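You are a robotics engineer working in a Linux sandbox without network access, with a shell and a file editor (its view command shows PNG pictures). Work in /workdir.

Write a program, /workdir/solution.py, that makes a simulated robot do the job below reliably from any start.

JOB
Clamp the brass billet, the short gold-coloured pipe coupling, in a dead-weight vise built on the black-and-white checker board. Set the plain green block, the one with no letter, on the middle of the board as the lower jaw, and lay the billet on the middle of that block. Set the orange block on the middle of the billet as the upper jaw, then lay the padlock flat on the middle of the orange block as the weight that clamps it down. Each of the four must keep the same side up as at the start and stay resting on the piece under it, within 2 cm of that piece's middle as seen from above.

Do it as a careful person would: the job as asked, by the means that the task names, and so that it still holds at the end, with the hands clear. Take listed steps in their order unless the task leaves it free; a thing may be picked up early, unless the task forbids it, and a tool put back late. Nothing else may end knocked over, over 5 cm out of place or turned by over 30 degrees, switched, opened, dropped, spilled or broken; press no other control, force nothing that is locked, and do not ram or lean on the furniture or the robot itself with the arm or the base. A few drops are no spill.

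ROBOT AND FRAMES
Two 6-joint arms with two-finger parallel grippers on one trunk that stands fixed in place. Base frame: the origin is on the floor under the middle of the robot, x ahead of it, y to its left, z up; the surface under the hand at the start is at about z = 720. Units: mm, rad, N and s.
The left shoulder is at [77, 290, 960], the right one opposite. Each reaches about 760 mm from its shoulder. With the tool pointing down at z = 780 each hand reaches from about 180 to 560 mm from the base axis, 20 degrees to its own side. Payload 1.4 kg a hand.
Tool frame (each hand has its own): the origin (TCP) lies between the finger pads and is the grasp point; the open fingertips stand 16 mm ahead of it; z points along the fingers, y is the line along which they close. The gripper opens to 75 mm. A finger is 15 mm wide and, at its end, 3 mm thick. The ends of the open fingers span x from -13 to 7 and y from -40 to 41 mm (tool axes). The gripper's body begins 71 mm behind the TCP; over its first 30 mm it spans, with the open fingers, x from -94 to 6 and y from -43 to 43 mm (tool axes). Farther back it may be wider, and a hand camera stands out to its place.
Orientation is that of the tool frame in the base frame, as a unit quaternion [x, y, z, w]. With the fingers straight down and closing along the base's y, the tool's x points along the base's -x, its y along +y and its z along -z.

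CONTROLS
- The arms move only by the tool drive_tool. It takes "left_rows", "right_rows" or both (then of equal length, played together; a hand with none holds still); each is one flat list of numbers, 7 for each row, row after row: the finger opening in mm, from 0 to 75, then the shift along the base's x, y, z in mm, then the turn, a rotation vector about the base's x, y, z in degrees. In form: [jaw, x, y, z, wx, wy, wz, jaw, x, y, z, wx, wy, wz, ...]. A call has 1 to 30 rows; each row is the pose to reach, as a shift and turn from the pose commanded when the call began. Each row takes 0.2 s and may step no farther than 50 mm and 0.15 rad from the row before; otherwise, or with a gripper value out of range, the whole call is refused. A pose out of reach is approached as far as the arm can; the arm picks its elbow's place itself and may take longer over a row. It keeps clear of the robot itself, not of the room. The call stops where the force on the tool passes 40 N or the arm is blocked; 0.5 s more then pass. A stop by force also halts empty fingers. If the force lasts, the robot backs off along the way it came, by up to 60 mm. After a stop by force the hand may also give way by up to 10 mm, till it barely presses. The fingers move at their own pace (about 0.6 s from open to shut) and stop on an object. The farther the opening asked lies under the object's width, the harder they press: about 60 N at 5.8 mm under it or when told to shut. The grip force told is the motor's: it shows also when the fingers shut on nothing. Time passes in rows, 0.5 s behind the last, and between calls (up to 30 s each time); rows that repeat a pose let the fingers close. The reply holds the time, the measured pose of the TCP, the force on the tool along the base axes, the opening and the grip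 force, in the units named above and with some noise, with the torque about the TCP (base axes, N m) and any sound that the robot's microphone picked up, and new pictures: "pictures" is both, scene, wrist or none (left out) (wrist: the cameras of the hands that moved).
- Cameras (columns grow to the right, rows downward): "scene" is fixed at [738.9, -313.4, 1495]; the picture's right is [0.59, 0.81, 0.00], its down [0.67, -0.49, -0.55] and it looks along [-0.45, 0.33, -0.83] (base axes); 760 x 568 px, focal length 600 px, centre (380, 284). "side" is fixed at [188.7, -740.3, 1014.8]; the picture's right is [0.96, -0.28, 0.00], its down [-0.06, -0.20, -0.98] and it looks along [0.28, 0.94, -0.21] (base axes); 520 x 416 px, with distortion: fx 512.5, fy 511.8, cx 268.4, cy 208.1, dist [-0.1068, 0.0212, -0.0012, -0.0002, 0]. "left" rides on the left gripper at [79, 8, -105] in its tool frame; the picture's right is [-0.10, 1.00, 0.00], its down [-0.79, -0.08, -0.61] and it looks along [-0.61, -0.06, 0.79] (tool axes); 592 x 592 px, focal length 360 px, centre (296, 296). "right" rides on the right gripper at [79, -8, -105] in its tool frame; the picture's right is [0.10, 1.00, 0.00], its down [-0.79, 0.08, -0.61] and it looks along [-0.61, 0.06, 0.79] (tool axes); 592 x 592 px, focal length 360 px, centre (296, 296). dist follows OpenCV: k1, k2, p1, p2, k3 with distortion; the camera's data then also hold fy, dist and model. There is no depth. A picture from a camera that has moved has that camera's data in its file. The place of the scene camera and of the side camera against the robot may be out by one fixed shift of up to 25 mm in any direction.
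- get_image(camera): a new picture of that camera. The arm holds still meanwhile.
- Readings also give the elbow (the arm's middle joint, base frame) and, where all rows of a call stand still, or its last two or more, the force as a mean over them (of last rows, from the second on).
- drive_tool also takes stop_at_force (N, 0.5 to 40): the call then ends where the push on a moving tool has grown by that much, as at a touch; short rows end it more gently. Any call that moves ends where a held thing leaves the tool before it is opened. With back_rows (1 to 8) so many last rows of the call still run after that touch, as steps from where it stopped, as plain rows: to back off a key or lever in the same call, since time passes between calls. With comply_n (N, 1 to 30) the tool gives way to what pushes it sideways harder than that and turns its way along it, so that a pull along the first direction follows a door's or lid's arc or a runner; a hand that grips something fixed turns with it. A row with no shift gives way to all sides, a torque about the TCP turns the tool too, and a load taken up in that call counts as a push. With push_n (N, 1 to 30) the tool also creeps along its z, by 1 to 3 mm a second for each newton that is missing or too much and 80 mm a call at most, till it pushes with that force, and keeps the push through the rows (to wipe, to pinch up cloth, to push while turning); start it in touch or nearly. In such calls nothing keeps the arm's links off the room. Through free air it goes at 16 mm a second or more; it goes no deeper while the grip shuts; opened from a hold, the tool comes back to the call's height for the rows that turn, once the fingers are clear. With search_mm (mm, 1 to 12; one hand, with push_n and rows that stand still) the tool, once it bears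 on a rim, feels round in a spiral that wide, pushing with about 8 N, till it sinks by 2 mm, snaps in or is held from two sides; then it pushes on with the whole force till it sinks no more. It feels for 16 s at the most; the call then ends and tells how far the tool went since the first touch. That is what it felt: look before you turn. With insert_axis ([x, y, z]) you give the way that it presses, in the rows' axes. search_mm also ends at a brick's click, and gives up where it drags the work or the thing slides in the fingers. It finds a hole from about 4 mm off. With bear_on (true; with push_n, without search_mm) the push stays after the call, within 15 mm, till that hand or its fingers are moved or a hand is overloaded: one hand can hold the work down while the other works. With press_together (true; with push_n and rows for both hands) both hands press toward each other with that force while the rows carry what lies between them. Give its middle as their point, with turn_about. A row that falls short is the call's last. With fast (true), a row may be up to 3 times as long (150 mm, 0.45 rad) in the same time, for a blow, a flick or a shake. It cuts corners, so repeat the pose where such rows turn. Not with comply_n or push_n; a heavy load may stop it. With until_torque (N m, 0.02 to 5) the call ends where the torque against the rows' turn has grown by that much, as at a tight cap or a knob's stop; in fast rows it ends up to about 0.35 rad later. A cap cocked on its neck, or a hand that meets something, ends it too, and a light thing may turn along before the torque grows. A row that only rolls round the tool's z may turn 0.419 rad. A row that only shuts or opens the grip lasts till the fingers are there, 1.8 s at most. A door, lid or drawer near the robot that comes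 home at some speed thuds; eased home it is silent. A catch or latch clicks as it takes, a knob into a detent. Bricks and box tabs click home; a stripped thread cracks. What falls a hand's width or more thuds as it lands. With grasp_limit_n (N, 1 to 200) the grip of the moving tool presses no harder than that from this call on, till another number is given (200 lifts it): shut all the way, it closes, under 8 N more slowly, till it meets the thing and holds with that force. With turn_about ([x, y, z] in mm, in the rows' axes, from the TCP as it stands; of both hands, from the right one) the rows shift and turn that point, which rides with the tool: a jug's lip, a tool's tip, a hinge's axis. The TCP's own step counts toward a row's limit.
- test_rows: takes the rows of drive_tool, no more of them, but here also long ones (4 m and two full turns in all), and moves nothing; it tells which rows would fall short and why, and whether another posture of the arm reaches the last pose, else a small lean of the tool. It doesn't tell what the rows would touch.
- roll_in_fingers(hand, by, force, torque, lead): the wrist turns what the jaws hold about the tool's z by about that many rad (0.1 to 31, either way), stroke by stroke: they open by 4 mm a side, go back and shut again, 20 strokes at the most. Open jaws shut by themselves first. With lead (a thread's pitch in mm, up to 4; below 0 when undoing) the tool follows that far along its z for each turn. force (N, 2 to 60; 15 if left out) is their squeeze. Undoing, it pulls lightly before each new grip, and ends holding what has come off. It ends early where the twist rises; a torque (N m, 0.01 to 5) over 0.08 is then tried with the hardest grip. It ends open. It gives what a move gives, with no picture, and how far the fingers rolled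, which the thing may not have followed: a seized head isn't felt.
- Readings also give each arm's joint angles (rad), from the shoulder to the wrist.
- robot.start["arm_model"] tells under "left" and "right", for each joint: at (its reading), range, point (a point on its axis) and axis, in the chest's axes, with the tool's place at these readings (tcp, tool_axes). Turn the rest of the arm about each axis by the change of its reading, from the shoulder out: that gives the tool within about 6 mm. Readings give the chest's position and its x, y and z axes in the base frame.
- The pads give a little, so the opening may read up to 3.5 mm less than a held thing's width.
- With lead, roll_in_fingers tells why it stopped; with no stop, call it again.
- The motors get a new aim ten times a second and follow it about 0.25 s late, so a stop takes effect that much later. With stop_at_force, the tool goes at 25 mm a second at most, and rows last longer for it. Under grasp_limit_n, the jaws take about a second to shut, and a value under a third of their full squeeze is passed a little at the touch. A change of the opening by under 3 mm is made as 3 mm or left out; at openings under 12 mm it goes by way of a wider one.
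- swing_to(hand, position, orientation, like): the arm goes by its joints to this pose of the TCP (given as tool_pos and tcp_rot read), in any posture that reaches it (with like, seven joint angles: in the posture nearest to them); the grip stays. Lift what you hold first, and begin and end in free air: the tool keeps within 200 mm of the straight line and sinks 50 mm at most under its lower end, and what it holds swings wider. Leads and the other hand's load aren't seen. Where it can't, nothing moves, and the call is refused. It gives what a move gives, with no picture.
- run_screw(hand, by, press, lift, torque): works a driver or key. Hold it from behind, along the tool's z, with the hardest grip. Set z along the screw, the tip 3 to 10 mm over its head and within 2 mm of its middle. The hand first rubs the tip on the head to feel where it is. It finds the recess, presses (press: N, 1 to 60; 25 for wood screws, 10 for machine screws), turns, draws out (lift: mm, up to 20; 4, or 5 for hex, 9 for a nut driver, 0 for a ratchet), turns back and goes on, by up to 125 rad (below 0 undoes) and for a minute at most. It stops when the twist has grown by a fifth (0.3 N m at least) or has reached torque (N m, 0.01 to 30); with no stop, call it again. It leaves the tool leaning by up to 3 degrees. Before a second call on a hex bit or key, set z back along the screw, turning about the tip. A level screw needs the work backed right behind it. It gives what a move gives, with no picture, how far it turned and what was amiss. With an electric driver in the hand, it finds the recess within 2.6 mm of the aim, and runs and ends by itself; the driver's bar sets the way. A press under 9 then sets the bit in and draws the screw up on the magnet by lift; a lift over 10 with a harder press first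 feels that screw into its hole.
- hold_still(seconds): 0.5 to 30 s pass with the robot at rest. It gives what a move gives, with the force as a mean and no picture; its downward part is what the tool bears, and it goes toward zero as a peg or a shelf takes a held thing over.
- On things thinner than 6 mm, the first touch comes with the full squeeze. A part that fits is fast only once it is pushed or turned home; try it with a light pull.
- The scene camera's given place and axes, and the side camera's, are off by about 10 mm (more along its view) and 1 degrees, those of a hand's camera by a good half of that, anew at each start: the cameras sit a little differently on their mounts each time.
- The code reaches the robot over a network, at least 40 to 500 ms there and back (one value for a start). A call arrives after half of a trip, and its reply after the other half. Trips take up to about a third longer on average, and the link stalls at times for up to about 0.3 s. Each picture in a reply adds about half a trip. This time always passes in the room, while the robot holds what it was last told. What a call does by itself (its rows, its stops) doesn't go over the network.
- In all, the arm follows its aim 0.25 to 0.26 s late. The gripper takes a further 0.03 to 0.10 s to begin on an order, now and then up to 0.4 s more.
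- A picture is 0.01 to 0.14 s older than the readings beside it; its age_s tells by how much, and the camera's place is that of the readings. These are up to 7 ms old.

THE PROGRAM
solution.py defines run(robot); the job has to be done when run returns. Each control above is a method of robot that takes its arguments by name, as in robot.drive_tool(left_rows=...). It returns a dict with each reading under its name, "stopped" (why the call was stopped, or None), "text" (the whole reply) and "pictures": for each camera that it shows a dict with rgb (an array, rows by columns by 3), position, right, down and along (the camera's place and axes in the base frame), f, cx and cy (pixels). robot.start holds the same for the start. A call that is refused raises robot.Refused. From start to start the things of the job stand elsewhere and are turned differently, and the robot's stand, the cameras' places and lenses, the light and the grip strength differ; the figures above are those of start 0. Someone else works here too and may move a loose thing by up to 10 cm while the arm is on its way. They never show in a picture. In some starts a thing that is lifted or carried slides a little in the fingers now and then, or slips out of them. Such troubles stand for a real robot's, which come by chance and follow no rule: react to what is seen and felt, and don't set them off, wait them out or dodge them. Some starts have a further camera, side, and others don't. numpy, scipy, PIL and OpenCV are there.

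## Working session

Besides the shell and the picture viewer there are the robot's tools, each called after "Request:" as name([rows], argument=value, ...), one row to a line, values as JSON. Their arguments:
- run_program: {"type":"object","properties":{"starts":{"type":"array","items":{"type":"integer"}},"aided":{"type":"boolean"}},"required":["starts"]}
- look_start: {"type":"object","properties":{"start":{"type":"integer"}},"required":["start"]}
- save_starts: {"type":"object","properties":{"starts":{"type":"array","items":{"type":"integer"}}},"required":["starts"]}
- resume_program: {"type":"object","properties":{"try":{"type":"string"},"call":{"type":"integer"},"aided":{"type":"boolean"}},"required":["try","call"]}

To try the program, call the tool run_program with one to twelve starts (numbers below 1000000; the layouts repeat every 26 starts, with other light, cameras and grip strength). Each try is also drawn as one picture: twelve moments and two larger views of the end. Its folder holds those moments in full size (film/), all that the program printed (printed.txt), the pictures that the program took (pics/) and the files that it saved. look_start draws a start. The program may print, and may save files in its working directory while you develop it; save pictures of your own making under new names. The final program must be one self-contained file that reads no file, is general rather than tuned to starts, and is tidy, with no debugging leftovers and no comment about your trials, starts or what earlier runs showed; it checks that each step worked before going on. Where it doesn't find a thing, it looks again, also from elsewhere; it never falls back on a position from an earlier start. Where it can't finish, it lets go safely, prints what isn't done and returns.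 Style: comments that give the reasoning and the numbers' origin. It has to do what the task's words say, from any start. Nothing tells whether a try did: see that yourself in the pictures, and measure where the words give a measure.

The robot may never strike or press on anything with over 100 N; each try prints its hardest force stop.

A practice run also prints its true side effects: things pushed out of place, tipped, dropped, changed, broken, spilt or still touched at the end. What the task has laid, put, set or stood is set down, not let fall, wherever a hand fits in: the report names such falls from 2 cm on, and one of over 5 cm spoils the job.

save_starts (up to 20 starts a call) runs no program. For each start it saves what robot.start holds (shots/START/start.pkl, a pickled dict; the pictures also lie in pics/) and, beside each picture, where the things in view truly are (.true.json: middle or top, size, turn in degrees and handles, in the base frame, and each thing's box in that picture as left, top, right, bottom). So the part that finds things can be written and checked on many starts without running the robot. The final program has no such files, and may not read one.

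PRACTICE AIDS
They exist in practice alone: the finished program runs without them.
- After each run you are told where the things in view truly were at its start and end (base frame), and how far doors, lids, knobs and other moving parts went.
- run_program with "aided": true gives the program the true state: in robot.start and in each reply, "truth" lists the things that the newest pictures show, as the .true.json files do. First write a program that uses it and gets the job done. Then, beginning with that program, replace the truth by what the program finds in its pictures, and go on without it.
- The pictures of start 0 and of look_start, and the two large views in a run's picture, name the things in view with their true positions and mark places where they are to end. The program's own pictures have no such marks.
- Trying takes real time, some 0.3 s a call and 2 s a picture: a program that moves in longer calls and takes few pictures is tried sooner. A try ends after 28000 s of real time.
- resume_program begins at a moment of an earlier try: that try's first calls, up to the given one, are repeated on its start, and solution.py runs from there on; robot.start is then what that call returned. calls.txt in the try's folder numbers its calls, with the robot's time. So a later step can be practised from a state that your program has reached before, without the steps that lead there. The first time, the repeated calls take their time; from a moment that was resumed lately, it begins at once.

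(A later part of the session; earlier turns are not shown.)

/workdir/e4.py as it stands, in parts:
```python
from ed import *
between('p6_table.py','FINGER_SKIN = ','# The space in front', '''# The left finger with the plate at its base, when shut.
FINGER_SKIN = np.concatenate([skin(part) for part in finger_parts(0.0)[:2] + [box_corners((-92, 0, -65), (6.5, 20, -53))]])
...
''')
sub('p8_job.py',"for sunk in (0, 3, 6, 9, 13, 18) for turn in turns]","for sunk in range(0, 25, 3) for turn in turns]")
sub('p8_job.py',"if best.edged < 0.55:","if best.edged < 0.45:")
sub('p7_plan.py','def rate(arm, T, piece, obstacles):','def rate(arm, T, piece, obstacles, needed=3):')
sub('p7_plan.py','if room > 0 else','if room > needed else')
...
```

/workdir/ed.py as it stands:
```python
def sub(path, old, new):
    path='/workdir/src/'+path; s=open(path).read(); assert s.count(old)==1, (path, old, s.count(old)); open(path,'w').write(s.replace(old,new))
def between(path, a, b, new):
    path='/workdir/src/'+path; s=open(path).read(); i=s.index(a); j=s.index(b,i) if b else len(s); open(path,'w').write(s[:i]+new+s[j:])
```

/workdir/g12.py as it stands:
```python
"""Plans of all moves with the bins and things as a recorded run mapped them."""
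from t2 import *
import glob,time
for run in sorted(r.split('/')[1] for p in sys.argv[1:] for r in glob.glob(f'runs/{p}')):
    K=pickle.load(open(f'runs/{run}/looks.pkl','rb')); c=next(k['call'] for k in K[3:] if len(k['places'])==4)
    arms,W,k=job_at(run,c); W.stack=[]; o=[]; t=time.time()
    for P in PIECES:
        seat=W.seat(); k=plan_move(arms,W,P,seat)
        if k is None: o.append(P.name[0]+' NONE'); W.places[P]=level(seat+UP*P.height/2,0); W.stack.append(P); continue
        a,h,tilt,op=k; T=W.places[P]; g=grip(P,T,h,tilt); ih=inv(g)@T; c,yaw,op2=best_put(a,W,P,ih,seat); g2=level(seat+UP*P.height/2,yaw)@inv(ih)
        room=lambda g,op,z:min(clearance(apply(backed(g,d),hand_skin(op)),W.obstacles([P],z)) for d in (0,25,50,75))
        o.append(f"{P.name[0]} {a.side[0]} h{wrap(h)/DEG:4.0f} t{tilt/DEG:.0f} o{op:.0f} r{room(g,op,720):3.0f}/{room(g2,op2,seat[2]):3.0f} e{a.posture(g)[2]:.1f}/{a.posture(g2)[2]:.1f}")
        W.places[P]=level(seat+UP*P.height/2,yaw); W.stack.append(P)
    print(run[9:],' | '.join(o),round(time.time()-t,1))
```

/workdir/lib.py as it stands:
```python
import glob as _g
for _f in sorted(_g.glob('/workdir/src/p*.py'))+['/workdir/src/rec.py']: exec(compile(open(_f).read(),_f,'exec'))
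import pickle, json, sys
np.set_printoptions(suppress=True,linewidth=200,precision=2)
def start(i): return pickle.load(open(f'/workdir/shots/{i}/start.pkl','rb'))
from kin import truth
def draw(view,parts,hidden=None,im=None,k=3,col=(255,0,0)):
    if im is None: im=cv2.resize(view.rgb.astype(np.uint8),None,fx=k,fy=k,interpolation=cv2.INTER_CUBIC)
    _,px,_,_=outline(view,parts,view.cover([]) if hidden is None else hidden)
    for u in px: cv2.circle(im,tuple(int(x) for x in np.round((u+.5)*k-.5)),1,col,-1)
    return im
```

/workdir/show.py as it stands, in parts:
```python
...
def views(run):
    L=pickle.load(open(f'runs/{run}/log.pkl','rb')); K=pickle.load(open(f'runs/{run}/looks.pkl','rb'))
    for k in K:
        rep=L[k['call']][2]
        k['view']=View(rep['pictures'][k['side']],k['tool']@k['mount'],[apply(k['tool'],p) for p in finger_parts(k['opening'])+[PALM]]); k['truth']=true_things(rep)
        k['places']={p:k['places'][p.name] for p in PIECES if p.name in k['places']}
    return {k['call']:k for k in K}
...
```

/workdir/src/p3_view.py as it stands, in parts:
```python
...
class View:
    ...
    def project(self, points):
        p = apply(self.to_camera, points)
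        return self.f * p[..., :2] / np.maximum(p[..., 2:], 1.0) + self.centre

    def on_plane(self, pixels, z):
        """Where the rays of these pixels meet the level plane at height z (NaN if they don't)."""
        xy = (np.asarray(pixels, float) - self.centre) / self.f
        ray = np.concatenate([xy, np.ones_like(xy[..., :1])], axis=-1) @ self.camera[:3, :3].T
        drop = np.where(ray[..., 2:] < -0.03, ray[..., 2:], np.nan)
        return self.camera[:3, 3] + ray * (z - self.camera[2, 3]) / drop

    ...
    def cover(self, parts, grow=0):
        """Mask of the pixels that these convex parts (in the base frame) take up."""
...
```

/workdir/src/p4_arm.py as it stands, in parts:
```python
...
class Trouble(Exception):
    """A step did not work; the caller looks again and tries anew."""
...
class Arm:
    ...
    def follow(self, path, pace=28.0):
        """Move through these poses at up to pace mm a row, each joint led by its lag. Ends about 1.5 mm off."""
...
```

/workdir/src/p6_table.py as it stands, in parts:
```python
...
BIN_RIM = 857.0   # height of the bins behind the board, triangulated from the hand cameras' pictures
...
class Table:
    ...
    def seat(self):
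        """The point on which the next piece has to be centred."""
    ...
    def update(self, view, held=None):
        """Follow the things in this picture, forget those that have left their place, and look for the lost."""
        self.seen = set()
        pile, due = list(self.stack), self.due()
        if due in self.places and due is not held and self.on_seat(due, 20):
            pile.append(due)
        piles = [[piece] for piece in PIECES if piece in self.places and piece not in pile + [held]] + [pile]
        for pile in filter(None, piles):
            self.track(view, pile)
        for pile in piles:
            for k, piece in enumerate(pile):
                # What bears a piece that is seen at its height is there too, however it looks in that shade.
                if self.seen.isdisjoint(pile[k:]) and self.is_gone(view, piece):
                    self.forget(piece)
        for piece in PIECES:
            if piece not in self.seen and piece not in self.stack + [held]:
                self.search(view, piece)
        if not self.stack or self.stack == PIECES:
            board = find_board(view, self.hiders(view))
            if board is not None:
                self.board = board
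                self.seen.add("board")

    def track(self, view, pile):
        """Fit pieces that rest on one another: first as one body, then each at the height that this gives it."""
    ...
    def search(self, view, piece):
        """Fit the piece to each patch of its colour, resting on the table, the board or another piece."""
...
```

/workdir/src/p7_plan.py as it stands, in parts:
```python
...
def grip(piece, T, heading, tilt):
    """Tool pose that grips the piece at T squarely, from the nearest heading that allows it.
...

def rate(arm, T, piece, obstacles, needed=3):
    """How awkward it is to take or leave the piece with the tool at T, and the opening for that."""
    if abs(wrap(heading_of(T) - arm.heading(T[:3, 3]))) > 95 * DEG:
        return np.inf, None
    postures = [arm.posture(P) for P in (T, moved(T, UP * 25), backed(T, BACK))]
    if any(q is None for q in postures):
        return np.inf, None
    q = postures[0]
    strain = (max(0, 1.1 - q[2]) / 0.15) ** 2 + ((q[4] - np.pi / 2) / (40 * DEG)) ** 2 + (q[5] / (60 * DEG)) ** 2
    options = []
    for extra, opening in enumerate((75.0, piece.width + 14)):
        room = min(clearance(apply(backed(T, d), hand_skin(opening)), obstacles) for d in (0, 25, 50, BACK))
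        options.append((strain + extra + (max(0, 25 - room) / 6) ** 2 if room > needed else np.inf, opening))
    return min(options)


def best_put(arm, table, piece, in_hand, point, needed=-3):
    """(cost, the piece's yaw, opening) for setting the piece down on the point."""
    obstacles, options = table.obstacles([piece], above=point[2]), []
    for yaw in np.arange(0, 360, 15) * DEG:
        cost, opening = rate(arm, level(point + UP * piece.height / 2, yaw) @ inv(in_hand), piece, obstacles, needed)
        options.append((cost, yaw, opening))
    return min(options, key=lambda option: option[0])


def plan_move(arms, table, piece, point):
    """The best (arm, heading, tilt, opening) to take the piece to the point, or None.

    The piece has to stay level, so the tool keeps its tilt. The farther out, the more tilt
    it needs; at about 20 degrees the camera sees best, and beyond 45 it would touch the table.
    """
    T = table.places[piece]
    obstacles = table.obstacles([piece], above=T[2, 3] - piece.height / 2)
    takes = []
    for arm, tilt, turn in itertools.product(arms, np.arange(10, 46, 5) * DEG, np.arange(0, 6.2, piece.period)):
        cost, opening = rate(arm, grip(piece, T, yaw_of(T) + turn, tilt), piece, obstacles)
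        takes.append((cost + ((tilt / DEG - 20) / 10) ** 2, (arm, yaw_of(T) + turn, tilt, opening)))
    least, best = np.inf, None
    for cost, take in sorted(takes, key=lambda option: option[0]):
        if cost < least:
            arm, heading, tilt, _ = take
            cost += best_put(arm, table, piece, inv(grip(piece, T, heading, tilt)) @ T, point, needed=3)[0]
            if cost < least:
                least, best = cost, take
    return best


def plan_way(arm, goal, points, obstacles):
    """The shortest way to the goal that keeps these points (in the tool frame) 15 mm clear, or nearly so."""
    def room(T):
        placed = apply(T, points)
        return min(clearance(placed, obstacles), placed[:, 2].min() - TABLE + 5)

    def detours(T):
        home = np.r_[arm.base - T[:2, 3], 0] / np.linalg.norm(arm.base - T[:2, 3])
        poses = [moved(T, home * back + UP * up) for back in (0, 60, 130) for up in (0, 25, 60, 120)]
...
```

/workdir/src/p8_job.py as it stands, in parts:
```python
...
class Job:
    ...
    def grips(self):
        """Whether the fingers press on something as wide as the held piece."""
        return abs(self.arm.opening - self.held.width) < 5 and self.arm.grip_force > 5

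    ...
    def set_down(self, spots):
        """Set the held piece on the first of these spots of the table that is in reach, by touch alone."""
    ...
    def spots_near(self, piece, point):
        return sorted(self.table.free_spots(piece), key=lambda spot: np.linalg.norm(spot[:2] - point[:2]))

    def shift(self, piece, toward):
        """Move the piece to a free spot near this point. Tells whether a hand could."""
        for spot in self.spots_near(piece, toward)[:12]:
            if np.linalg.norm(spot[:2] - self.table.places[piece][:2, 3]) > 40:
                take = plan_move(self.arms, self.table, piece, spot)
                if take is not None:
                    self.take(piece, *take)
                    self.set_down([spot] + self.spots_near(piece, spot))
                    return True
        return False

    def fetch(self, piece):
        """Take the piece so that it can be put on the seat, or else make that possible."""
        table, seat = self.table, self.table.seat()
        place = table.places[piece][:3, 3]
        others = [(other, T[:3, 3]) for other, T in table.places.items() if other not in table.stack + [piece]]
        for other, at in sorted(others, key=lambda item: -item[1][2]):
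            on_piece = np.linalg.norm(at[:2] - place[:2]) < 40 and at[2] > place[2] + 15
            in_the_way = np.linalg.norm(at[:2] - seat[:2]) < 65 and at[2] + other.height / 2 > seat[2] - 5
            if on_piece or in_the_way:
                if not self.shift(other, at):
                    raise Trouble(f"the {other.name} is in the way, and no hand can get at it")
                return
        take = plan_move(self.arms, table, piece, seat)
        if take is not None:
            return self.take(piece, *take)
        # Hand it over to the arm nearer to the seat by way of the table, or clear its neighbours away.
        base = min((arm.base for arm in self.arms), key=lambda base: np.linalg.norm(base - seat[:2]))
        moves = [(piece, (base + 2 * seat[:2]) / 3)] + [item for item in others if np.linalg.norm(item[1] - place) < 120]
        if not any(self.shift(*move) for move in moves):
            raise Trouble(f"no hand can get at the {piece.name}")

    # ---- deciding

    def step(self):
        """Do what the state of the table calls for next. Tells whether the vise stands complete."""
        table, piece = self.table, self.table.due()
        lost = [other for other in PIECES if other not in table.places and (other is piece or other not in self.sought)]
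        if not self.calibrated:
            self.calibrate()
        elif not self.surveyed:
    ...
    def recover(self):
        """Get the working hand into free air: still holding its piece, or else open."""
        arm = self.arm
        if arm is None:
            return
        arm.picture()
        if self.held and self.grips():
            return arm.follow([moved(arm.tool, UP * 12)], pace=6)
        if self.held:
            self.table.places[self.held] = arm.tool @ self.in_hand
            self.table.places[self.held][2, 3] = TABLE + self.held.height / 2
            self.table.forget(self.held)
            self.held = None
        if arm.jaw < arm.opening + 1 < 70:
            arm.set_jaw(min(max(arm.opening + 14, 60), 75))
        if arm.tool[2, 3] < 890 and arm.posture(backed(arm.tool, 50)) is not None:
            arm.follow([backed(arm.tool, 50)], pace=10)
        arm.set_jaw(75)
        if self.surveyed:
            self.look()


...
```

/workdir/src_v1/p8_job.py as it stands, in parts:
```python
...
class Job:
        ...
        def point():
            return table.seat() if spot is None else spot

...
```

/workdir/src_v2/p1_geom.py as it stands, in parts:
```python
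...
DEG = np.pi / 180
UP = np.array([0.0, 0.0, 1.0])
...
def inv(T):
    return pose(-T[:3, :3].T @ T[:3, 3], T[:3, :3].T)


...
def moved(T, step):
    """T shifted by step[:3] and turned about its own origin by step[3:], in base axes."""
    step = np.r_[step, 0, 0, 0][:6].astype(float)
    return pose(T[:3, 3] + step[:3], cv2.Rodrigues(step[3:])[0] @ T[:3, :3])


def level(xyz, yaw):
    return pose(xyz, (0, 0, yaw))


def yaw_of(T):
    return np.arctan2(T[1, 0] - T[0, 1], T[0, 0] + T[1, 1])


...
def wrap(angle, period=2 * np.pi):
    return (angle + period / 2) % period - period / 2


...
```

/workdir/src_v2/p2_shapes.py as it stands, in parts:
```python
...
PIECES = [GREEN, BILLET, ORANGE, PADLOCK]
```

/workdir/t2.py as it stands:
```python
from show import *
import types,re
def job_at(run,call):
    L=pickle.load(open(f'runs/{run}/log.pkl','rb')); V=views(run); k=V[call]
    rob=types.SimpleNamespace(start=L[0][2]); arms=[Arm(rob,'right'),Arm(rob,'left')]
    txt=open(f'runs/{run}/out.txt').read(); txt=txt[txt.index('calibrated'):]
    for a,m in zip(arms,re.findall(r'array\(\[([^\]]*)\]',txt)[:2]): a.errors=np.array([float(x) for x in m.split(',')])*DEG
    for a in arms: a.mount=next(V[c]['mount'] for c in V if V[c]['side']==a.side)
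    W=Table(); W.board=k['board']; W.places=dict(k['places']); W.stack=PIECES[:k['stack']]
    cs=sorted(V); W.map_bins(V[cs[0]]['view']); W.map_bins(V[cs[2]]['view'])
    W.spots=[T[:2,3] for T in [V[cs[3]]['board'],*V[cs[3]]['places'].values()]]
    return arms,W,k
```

```bash
cd /workdir && cat > e6.py <<'EOF'
from ed import *
sub('p6_table.py','''                self.search(view, piece)
        if not self.stack or self.stack == PIECES:''','''                self.search(view, piece)
        if self.stack and self.seen.isdisjoint(self.stack):
            # A piece on top that was not where it was thought to be has spoilt the fit, and is now known.
            self.track(view, self.stack)
        if not self.stack or self.stack == PIECES:''')

between('p7_plan.py','def rate(','    if abs(wrap(heading_of','''def rate(arm, T, piece, obstacles, needed=3):
    """How awkward it is to take or leave the piece with the tool at T, and the opening for that.

    It is out of the question with less than the needed room, in mm, round the hand.
    """
''')
between('p7_plan.py','def best_put(','    obstacles, options =','''def best_put(arm, table, piece, in_hand, point, needed=-3):
    """(cost, the piece's yaw, opening) for setting the piece down on the point.

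    The obstacles' outlines err on the large side, so a plan that had room isn't given up for a few mm.
    """
''')
between('p7_plan.py','def plan_move(','def plan_way(','''def plan_move(arms, table, piece, T, point):
    """The best (arm, heading, tilt, opening) to take the piece from T to the point, and its pose there; or None twice.

    The piece has to stay level, so the tool keeps its tilt. The farther out, the more tilt
    it needs; at about 20 degrees the camera sees best, and beyond 45 it would touch the table.
    """
    obstacles = table.obstacles([piece], above=T[2, 3] - piece.height / 2)
    takes = []
    for arm, tilt, turn in itertools.product(arms, np.arange(10, 46, 5) * DEG, np.arange(0, 6.2, piece.period)):
        cost, opening = rate(arm, grip(piece, T, yaw_of(T) + turn, tilt), piece, obstacles)
        takes.append((cost + ((tilt / DEG - 20) / 10) ** 2, (arm, yaw_of(T) + turn, tilt, opening)))
    least, best = np.inf, (None, None)
    for cost, take in sorted(takes, key=lambda option: option[0]):
        if cost < least:
            arm, heading, tilt, _ = take
            more, yaw, _ = best_put(arm, table, piece, inv(grip(piece, T, heading, tilt)) @ T, point, needed=3)
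            if cost + more < least:
                least, best = cost + more, (take, level(point + UP * piece.height / 2, yaw))
    return best


''')
between('p8_job.py','    def shift(','    def fetch(','''    def shift(self, piece, toward, onward=None):
        """Move the piece to a free spot near this point, from which it can go on to onward. Tells whether a hand could."""
        arms, table, T = self.arms, self.table, self.table.places[piece]
        for spot in self.spots_near(piece, toward)[:12]:
            if np.linalg.norm(spot[:2] - T[:2, 3]) > 40:
                take, there = plan_move(arms, table, piece, T, spot)
                if take and (onward is None or plan_move(arms, table, piece, there, onward)[0]):
                    self.take(piece, *take)
                    self.set_down([spot] + self.spots_near(piece, spot))
                    return True
        return False

''')
between('p8_job.py','        take = plan_move(self.arms, table, piece, seat)','    # ---- deciding','''        take, _ = plan_move(self.arms, table, piece, table.places[piece], seat)
        if take:
            return self.take(piece, *take)
        # Hand it over to the arm nearer to the seat by way of the table, or clear its neighbours away.
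        base = min((arm.base for arm in self.arms), key=lambda base: np.linalg.norm(base - seat[:2]))
        moves = [(piece, (base + 2 * seat[:2]) / 3, seat)] + [item for item in others if np.linalg.norm(item[1] - place) < 120]
        if not any(self.shift(*move) for move in moves):
            raise Trouble(f"no hand can get at the {piece.name}")

''')
sub('p8_job.py','''        if self.held and self.grips():
            return arm.follow([moved(arm.tool, UP * 12)], pace=6)
''','''        if self.held and self.grips():
            with contextlib.suppress(Trouble):
                arm.follow([moved(arm.tool, UP * 12)], pace=6)
            if self.grips():
                return
''')
EOF
python3 e6.py && sed -i 's/k=plan_move(arms,W,P,seat)/k=plan_move(arms,W,P,W.places[P],seat)[0]/' g12.py && ./build.sh && grep -n "plan_move" src/*.py && grep -h "left the tool" -A2 runs/01[12]_*/out.txt | head -30; python3 - <<'EOF'
import pickle,glob
for f in glob.glob('/workdir/runs/01[12]_*/log.pkl'):
    L=pickle.load(open(f,'rb'))
    for i,(n,kw,r) in enumerate(L):
        if r.get('stopped'): print(f[14:27],i,r['stopped'][:60],r['left_opening'],r['right_opening'],r['left_finger_force'],r['right_finger_force'])
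EOF
```

```text
src/p7_plan.py:56:def plan_move(arms, table, piece, T, point):
src/p8_job.py:257:                take, there = plan_move(arms, table, piece, T, spot)
src/p8_job.py:258:                if take and (onward is None or plan_move(arms, table, piece, there, onward)[0]):
src/p8_job.py:276:        take, _ = plan_move(self.arms, table, piece, table.places[piece], seat)
[307 664s] TROUBLE the right arm was stopped | stopped in row 12 (right hand): the held thing left the tool; the commanded pose is now the measured one
[307 664s] RECOVER
   [310 668s] follow right n1 pace 10 to [535.7 -77.7 852.6] miss [ 0.5  0.2 -1.6 -0.1  0.4  0.1] lead [ 1. -1.  1.  1.  1.  1.] F [4.9, 2.2, -0.9]
--
[75 178s] TROUBLE the left arm was stopped | stopped in row 7 (left hand): the held thing left the tool; the commanded pose is now the measured one
[75 178s] RECOVER
   [78 182s] follow left n1 pace 10 to [485.6  61.6 837.1] miss [ 1.3 -1.  -0.8 -0.2 -0.  -0.3] lead [ 1. -1.  1.  1.  1.  1.] F [3.5, -2.0, -0.8]
--
[203 387s] TROUBLE the left arm was stopped | stopped in row 6 (left hand): the held thing left the tool; the commanded pose is now the measured one
[203 387s] RECOVER
   [206 392s] follow left n1 pace 10 to [561.5  59.9 873.4] miss [ 2.5 -1.9  3.8 -0.6 -0.9 -0.4] lead [ 1. -1.  1.  1.  1.  1.] F [6.0, -2.3, 0.1]
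--
[69 156s] TROUBLE the right arm was stopped | stopped in row 5 (right hand): the held thing left the tool; the commanded pose is now the measured one
[69 156s] RECOVER
   [72 161s] follow right n1 pace 10 to [384.3 -82.9 833.7] miss [ 0.5  0.2 -1.2 -0.1  0.4 -0.2] lead [ 1.  -1.  -1.   1.   0.8  1. ] F [0.5, 0.1, -2.2]
--
[72 184s] TROUBLE the right arm was stopped | stopped in row 5 (right hand): the held thing left the tool; the commanded pose is now the measured one
[72 184s] PUT billet
   [73 186s] follow right n3 pace 18 to [565.9 -24.3 832. ] miss [ 0.5  0.2 -0.3  0.   0.2 -0.1] lead [-1.  -1.  -1.   1.   0.8 -0.1] F [-1.1, -1.1, -2.4]
--
[146 336s] TROUBLE the right arm was stopped | stopped in row 6 (right hand): the held thing left the tool; the commanded pose is now the measured one
[146 336s] RECOVER
   [149 342s] follow right n1 pace 10 to [ 412.9 -149.1  843.1] miss [-0.   1.2 -0.5  0.1  0.2  0.2] lead [ 1. -1.  1.  1.  1.  1.] F [3.7, 1.7, -1.8]
--
[110 261s] TROUBLE the right arm was stopped | stopped in row 9 (right hand): the held thing left the tool; the commanded pose is now the measured one
[110 261s] RECOVER
   [113 266s] follow right n1 pace 10 to [409.4 -64.1 891.5] miss [ 0.4  0.5  0.6 -0.  -0.2  0.3] lead [ 1. -1.  1.  1.  1.  1.] F [3.0, 2.0, -0.4]
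012_start14/l 75 stopped in row 7 (left hand): the held thing left the tool;  0.0 75.0 40.4 0.0
012_start14/l 203 stopped in row 6 (left hand): the held thing left the tool;  0.0 75.0 37.5 0.1
012_start6/lo 110 stopped in row 9 (right hand): the held thing left the tool; 75.1 0.0 0.0 39.2
012_start2/lo 69 stopped in row 5 (right hand): the held thing left the tool; 74.9 0.0 0.0 28.9
012_start4/lo 72 stopped in row 5 (right hand): the held thing left the tool; 74.9 0.0 0.1 33.8
012_start4/lo 146 stopped in row 6 (right hand): the held thing left the tool; 74.9 0.0 0.1 44.7
012_start12/l 307 stopped in row 12 (right hand): the held thing left the tool 75.0 0.0 0.1 43.4
```

Request:
run_program(starts=[1,7,12,14,18,19,20,21,22,25], aided=true)

```text
start 1: the program ran to its end; ended at 285 s after 133 calls; force stops 0; side effects: none; picture: runs/013_start1/film.png
truly, at the start (base frame, mm): toy block middle [446.0, 127.0, 740.0], turned -117.0 degrees; checker board middle [559.0, -42.0, 725.0], turned 168.0 degrees; brass coupling middle [387.0, 21.0, 734.0], turned -90.0 degrees; toy block middle [608.0, 121.0, 735.0], turned 117.0 degrees; padlock middle [413.0, -82.0, 727.0], turned -90.0 degrees
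truly, at the end (base frame, mm): toy block middle [557.0, -46.0, 750.0], turned -150.0 degrees; checker board middle [559.0, -42.0, 725.0], turned 168.0 degrees; brass coupling middle [556.0, -47.0, 783.0], turned -60.0 degrees; toy block middle [553.0, -44.0, 812.0], turned 60.0 degrees; padlock middle [564.0, -43.0, 835.0], turned -61.0 degrees
The vise stands: green block, billet, orange block, padlock.

start 7: the program ran to its end; ended at 327 s after 148 calls; force stops 0; side effects: none; picture: runs/013_start7/film.png
truly, at the start (base frame, mm): toy block middle [393.0, 123.0, 740.0], turned -28.0 degrees; checker board middle [580.0, 5.0, 725.0], turned -148.0 degrees; brass coupling middle [435.0, -10.0, 734.0], turned -90.0 degrees; toy block middle [557.0, 161.0, 735.0], turned -28.0 degrees; padlock middle [393.0, -199.0, 727.0], turned -90.0 degrees
truly, at the end (base frame, mm): toy block middle [579.0, 4.0, 750.0], turned -32.0 degrees; checker board middle [580.0, 5.0, 725.0], turned -148.0 degrees; brass coupling middle [578.0, 5.0, 783.0], turned -120.0 degrees; toy block middle [576.0, 7.0, 812.0], turned -120.0 degrees; padlock middle [583.0, 10.0, 835.0], turned -60.0 degrees
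The vise stands: green block, billet, orange block, padlock.

start 12: the program ran to its end; ended at 282 s after 124 calls; force stops 0; side effects: none; picture: runs/013_start12/film.png
truly, at the start (base frame, mm): toy block middle [389.0, 88.0, 740.0], turned 87.0 degrees; checker board middle [584.0, -89.0, 725.0], turned -101.0 degrees; brass coupling middle [490.0, -20.0, 734.0], turned -90.0 degrees; toy block middle [594.0, 133.0, 735.0], turned -169.0 degrees; padlock middle [419.0, -189.0, 727.0], turned -90.0 degrees
truly, at the end (base frame, mm): toy block middle [582.0, -90.0, 750.0], turned -15.0 degrees; checker board middle [584.0, -89.0, 725.0], turned -101.0 degrees; brass coupling middle [577.0, -89.0, 783.0], turned -120.0 degrees; toy block middle [578.0, -89.0, 812.0], turned 136.0 degrees; padlock middle [582.0, -92.0, 835.0], turned -105.0 degrees
The vise stands: green block, billet, orange block, padlock.

start 14: the program ran to its end; ended at 272 s after 127 calls; force stops 0; side effects: none; picture: runs/013_start14/film.png
truly, at the start (base frame, mm): toy block middle [422.0, 128.0, 740.0], turned 144.0 degrees; checker board middle [596.0, 26.0, 725.0], turned 2.0 degrees; brass coupling middle [390.0, 25.0, 734.0], turned -90.0 degrees; toy block middle [575.0, 138.0, 735.0], turned -117.0 degrees; padlock middle [400.0, -72.0, 727.0], turned -90.0 degrees
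truly, at the end (base frame, mm): toy block middle [590.0, 29.0, 750.0], turned 178.0 degrees; checker board middle [596.0, 26.0, 725.0], turned 2.0 degrees; brass coupling middle [584.0, 30.0, 783.0], turned -122.0 degrees; toy block middle [580.0, 31.0, 812.0], turned -122.0 degrees; padlock middle [588.0, 26.0, 835.0], turned -121.0 degrees
The vise stands: green block, billet, orange block, padlock.

start 18: the program ran to its end; ended at 329 s after 157 calls; force stops 0; side effects: none; picture: runs/013_start18/film.png
truly, at the start (base frame, mm): toy block middle [408.0, 98.0, 740.0], turned -46.0 degrees; checker board middle [556.0, -114.0, 725.0], turned 6.0 degrees; brass coupling middle [434.0, 13.0, 734.0], turned -90.0 degrees; toy block middle [594.0, 44.0, 735.0], turned 151.0 degrees; padlock middle [404.0, -203.0, 727.0], turned -90.0 degrees
truly, at the end (base frame, mm): toy block middle [552.0, -114.0, 750.0], turned -61.0 degrees; checker board middle [556.0, -114.0, 725.0], turned 6.0 degrees; brass coupling middle [547.0, -116.0, 783.0], turned -61.0 degrees; toy block middle [543.0, -113.0, 812.0], turned 134.0 degrees; padlock middle [554.0, -112.0, 835.0], turned -77.0 degrees
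The vise stands: green block, billet, orange block, padlock.

start 19: the program ran to its end; ended at 310 s after 122 calls; force stops 0; side effects: none; picture: runs/013_start19/film.png
truly, at the start (base frame, mm): toy block middle [427.0, 143.0, 740.0], turned 67.0 degrees; checker board middle [586.0, -64.0, 725.0], turned -176.0 degrees; brass coupling middle [460.0, 13.0, 734.0], turned -90.0 degrees; toy block middle [591.0, 174.0, 735.0], turned 172.0 degrees; padlock middle [414.0, -176.0, 727.0], turned -90.0 degrees
truly, at the end (base frame, mm): toy block middle [583.0, -69.0, 750.0], turned 32.0 degrees; checker board middle [586.0, -64.0, 725.0], turned -176.0 degrees; brass coupling middle [579.0, -71.0, 784.0], turned -58.0 degrees; toy block middle [591.0, 174.0, 735.0], turned 172.0 degrees; padlock middle [414.0, -176.0, 727.0], turned -90.0 degrees
Not done: orange block, padlock (no hand can get at the orange block).

start 20: the program ran to its end; ended at 308 s after 138 calls; force stops 0; side effects: none; picture: runs/013_start20/film.png
truly, at the start (base frame, mm): toy block middle [449.0, 51.0, 740.0], turned 114.0 degrees; checker board middle [576.0, -147.0, 725.0], turned 79.0 degrees; brass coupling middle [446.0, -57.0, 734.0], turned -90.0 degrees; toy block middle [605.0, 52.0, 735.0], turned -122.0 degrees; padlock middle [405.0, -289.0, 727.0], turned -90.0 degrees; door stop middle [754.0, 407.0, 745.0], turned -111.0 degrees
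truly, at the end (base frame, mm): toy block middle [572.0, -149.0, 750.0], turned 120.0 degrees; checker board middle [576.0, -147.0, 725.0], turned 79.0 degrees; brass coupling middle [566.0, -150.0, 783.0], turned -59.0 degrees; toy block middle [565.0, -150.0, 812.0], turned -165.0 degrees; padlock middle [572.0, -149.0, 835.0], turned -75.0 degrees
The vise stands: green block, billet, orange block, padlock.

start 21: the program ran to its end; ended at 258 s after 119 calls; force stops 0; side effects: none; picture: runs/013_start21/film.png
truly, at the start (base frame, mm): toy block middle [340.0, 136.0, 740.0], turned 12.0 degrees; checker board middle [514.0, -116.0, 725.0], turned 137.0 degrees; brass coupling middle [341.0, 52.0, 734.0], turned -90.0 degrees; toy block middle [542.0, 22.0, 735.0], turned -162.0 degrees; padlock middle [363.0, -48.0, 727.0], turned -90.0 degrees
truly, at the end (base frame, mm): toy block middle [510.0, -121.0, 750.0], turned -60.0 degrees; checker board middle [514.0, -116.0, 725.0], turned 137.0 degrees; brass coupling middle [511.0, -120.0, 783.0], turned -61.0 degrees; toy block middle [510.0, -121.0, 812.0], turned -165.0 degrees; padlock middle [517.0, -120.0, 835.0], turned -75.0 degrees
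The vise stands: green block, billet, orange block, padlock.

start 22: the program ran to its end; ended at 308 s after 141 calls; force stops 0; side effects: none; picture: runs/013_start22/film.png
truly, at the start (base frame, mm): toy block middle [458.0, 117.0, 740.0], turned -160.0 degrees; checker board middle [617.0, -99.0, 725.0], turned 9.0 degrees; brass coupling middle [524.0, 33.0, 734.0], turned -90.0 degrees; toy block middle [589.0, 121.0, 735.0], turned 91.0 degrees; padlock middle [480.0, -196.0, 727.0], turned -90.0 degrees
truly, at the end (base frame, mm): toy block middle [615.0, -97.0, 750.0], turned -149.0 degrees; checker board middle [617.0, -99.0, 725.0], turned 9.0 degrees; brass coupling middle [613.0, -98.0, 783.0], turned -90.0 degrees; toy block middle [610.0, -100.0, 812.0], turned 106.0 degrees; padlock middle [618.0, -97.0, 835.0], turned -74.0 degrees
The vise stands: green block, billet, orange block, padlock.

start 25: the program ran to its end; ended at 261 s after 122 calls; force stops 0; side effects: none; picture: runs/013_start25/film.png
truly, at the start (base frame, mm): toy block middle [410.0, 50.0, 740.0], turned -43.0 degrees; checker board middle [578.0, -46.0, 725.0], turned 157.0 degrees; brass coupling middle [423.0, -79.0, 734.0], turned -90.0 degrees; toy block middle [537.0, 115.0, 735.0], turned 155.0 degrees; padlock middle [480.0, -310.0, 727.0], turned -90.0 degrees
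truly, at the end (base frame, mm): toy block middle [577.0, -52.0, 750.0], turned -58.0 degrees; checker board middle [578.0, -46.0, 725.0], turned 157.0 degrees; brass coupling middle [574.0, -51.0, 783.0], turned -58.0 degrees; toy block middle [574.0, -49.0, 812.0], turned 152.0 degrees; padlock middle [579.0, -47.0, 835.0], turned -57.0 degrees
The vise stands: green block, billet, orange block, padlock.
```

```bash
cd /workdir && cat t9.py; grep -E "TAKE|PUT|TROUBLE|LOCATE|SET DOWN|cpu|Trace" runs/013_start*/out.txt | grep -vE "TAKE|PUT" | cut -c1-170 | uniq -f3 -c; python3 t9.py 2 013_start19
```

```text
from t2 import *
for run in sys.argv[2:]:
    P=PIECES[int(sys.argv[1])]
    K=pickle.load(open(f'runs/{run}/looks.pkl','rb')); c=next(k['call'] for k in K[3:] if len(k['places'])==4)
    arms,W,k=job_at(run,c); W.stack=[]
    for Q in PIECES[:PIECES.index(P)]: W.places[Q]=level(W.seat()+UP*Q.height/2,0); W.stack.append(Q)
    T=W.places[P]; print(run,T[:3,3],W.seat(),len(W.bins))
    G=np.dstack(np.meshgrid(np.arange(200,800,5),np.arange(-500,500,5))).reshape(-1,2)
    ins=np.array([clearance(np.array([[x,y,800.]]),W.bins)<0 for x,y in G]); I=G[ins]
    print(' bins',[I[s][np.argmin(I[s,0]+abs(I[s,1]))] for s in(I[:,1]<0,I[:,1]>0)],I[:,0].min())
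    for arm in arms:
      for turn in np.arange(0,6.2,P.period):
        h=wrap(yaw_of(T)+turn)
        if abs(wrap(h-arm.heading(T[:3,3])))>95*DEG: continue
        for tilt in (15,25,35,45):
            g=grip(P,T,h,tilt*DEG); q=[arm.posture(X) is not None for X in (g,moved(g,UP*25),backed(g,BACK))]
            obs=W.obstacles([P],720)
            cl=[round(min(clearance(apply(backed(g,d),hand_skin(75)),[o]) for d in (0,25,50,75))) for o in obs]
            if all(q): print('  ',arm.side,round(h/DEG),tilt,cl,round(rate(arm,g,P,obs)[0],1),np.round(best_put(arm,W,P,inv(g)@T,W.seat(),3)[:2],1))
      1 runs/013_start1/out.txt:[101 228s] TROUBLE the padlock is not where it was | None
      2 runs/013_start1/out.txt:[105 234s] LOCATE padlock
      1 runs/013_start1/out.txt:cpu 38.107287696
      1 runs/013_start12/out.txt:[121 272s] LOCATE padlock
      1 runs/013_start12/out.txt:cpu 47.232769929
      1 runs/013_start14/out.txt:[124 261s] LOCATE padlock
      1 runs/013_start14/out.txt:cpu 37.437477292
      1 runs/013_start18/out.txt:[61 153s] TROUBLE the billet has moved | None
      1 runs/013_start18/out.txt:[84 187s] TROUBLE the right arm was stopped | stopped in row 6 (right hand): the held thing left the tool; the commanded pose is now the measured
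      1 runs/013_start18/out.txt:[154 319s] LOCATE padlock
      1 runs/013_start18/out.txt:cpu 37.432588896000006
     15 runs/013_start19/out.txt:[75 199s] TROUBLE no hand can get at the orange block | None
      1 runs/013_start19/out.txt:cpu 68.91388394600001
      1 runs/013_start20/out.txt:[111 253s] TROUBLE the right arm was stopped | stopped in row 5 (right hand): the held thing left the tool; the commanded pose is now the measure
      1 runs/013_start20/out.txt:[135 298s] LOCATE padlock
      1 runs/013_start20/out.txt:cpu 33.353264489000004
      1 runs/013_start21/out.txt:[116 250s] LOCATE padlock
      1 runs/013_start21/out.txt:cpu 32.704456027
      1 runs/013_start22/out.txt:[88 199s] SET DOWN orange block [array([ 480., -121.,  720.])]
      1 runs/013_start22/out.txt:[138 298s] LOCATE padlock
      1 runs/013_start22/out.txt:cpu 39.541434218
      1 runs/013_start25/out.txt:[119 252s] LOCATE padlock
      1 runs/013_start25/out.txt:cpu 34.794195678
      1 runs/013_start7/out.txt:[104 241s] TROUBLE the padlock is not where it was | None
      2 runs/013_start7/out.txt:[113 256s] TROUBLE the padlock has moved | None
      1 runs/013_start7/out.txt:[145 316s] LOCATE padlock
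      1 runs/013_start7/out.txt:cpu 41.081358591
013_start19 [580.91 158.23 734.53] [570. -80. 797.] 4
 bins [array([ 600, -205]), array([620, 155])] 595
   left -10 15 [144, 143, 258, 115, 271, -32, -20, 291, 271, 306] inf [inf  0.]
   left -10 25 [147, 146, 260, 119, 275, -30, -10, 293, 243, 278] inf [inf  0.]
   left -10 35 [150, 149, 263, 123, 279, -21, 3, 295, 221, 256] inf [inf  0.]
   left -10 45 [153, 152, 266, 127, 284, -9, 21, 298, 194, 229] inf [0.2 5.8]
```

View /workdir/runs/013_start19/film.png

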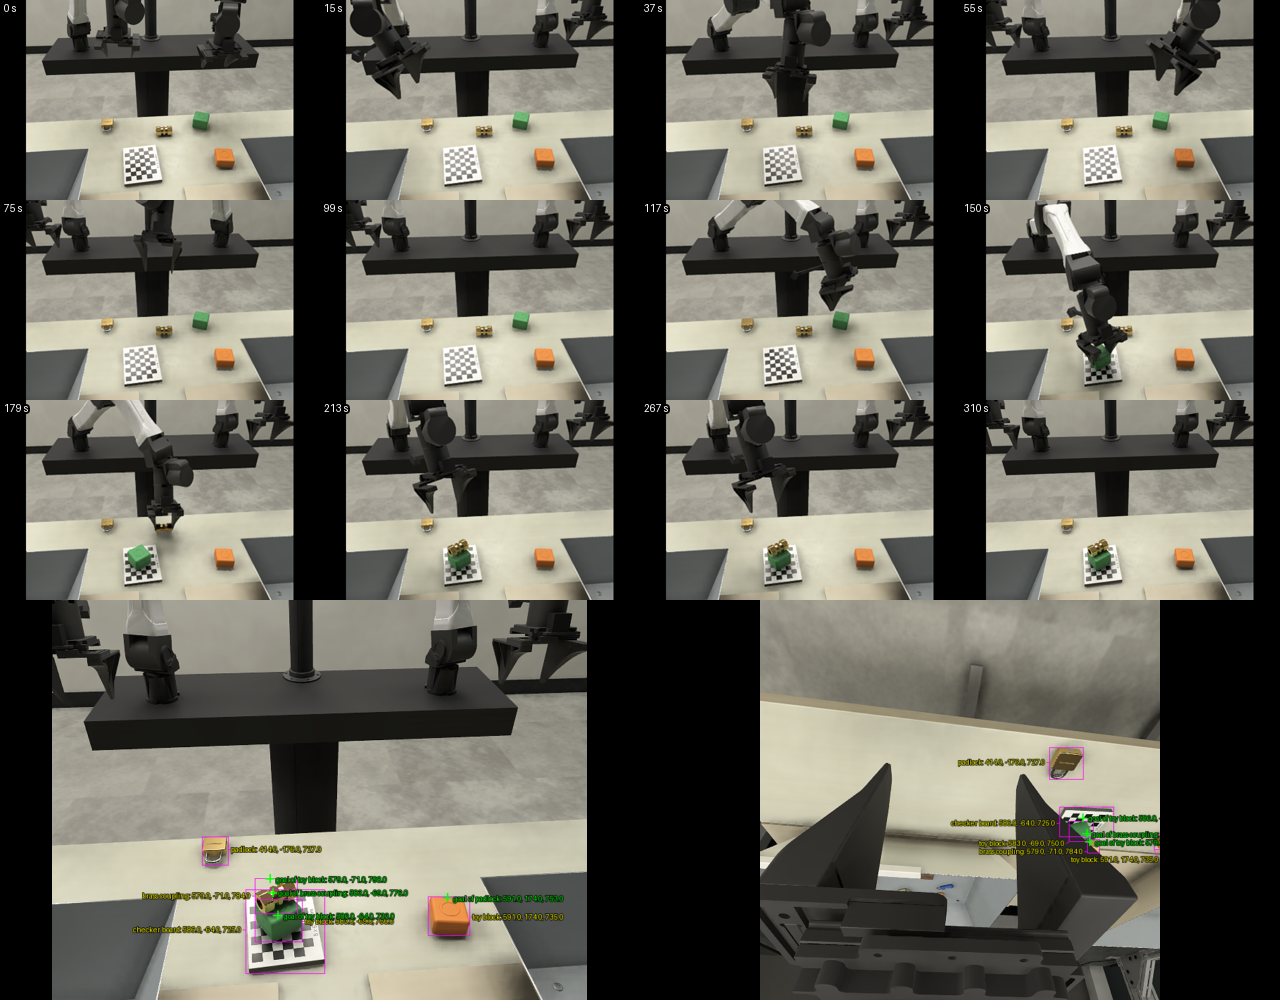

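```bash
cd /workdir && cat > h3.py <<'EOF'
from show import *
ims=[]
for run in sys.argv[1:]:
    V=views(run); cs=sorted(V); rims=[]
    for c in (cs[0],cs[2]):
        view=V[c]['view']
        mask = (view.masks["bin"] > 0.5) & (view.cover(view.fingers, 8) == 0)
        mask = cv2.morphologyEx(mask.astype(np.uint8), cv2.MORPH_OPEN, np.ones((7, 7), np.uint8))
        for contour in cv2.findContours(mask, cv2.RETR_EXTERNAL, cv2.CHAIN_APPROX_NONE)[0]:
            rim = view.on_plane(contour[:, 0], BIN_RIM)[:, :2]
            rim = rim[np.linalg.norm(rim, axis=1) < 1000].astype(np.float32)
            if len(rim) > 150 and cv2.contourArea(contour) > 2500:
                rim = cv2.approxPolyDP(cv2.convexHull(rim), 3, True)[:, 0]; rims.append((c,rim)); print(c,rim.round().astype(int).tolist())
    for c in (cs[0],cs[2]):
        v=V[c]['view']; im=cv2.resize(v.rgb.astype(np.uint8),None,fx=1.5,fy=1.5)
        for cc,rim in rims:
            px=v.project(np.c_[rim,np.full(len(rim),BIN_RIM)])*1.5
            cv2.polylines(im,[px.astype(np.int32)],True,(255,0,0) if cc==cs[0] else (0,200,0),1)
        ims.append(im)
cv2.imwrite('viz/a.png',np.vstack([np.hstack(ims[i:i+2]) for i in range(0,len(ims),2)])[:,:,::-1])
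EOF
python3 h3.py 013_start19
```

```text
30 [[678, -180], [677, -187], [692, -220], [909, -412], [973, -220], [957, -206], [919, -187], [718, -177]]
30 [[609, 435], [601, 176], [983, 166], [953, 297], [907, 410], [818, 570]]
35 [[620, 150], [890, 148], [918, 162], [973, 212], [905, 419], [618, 164]]
35 [[613, -437], [818, -569], [904, -424], [951, -300], [976, -209], [596, -200], [590, -377]]
```

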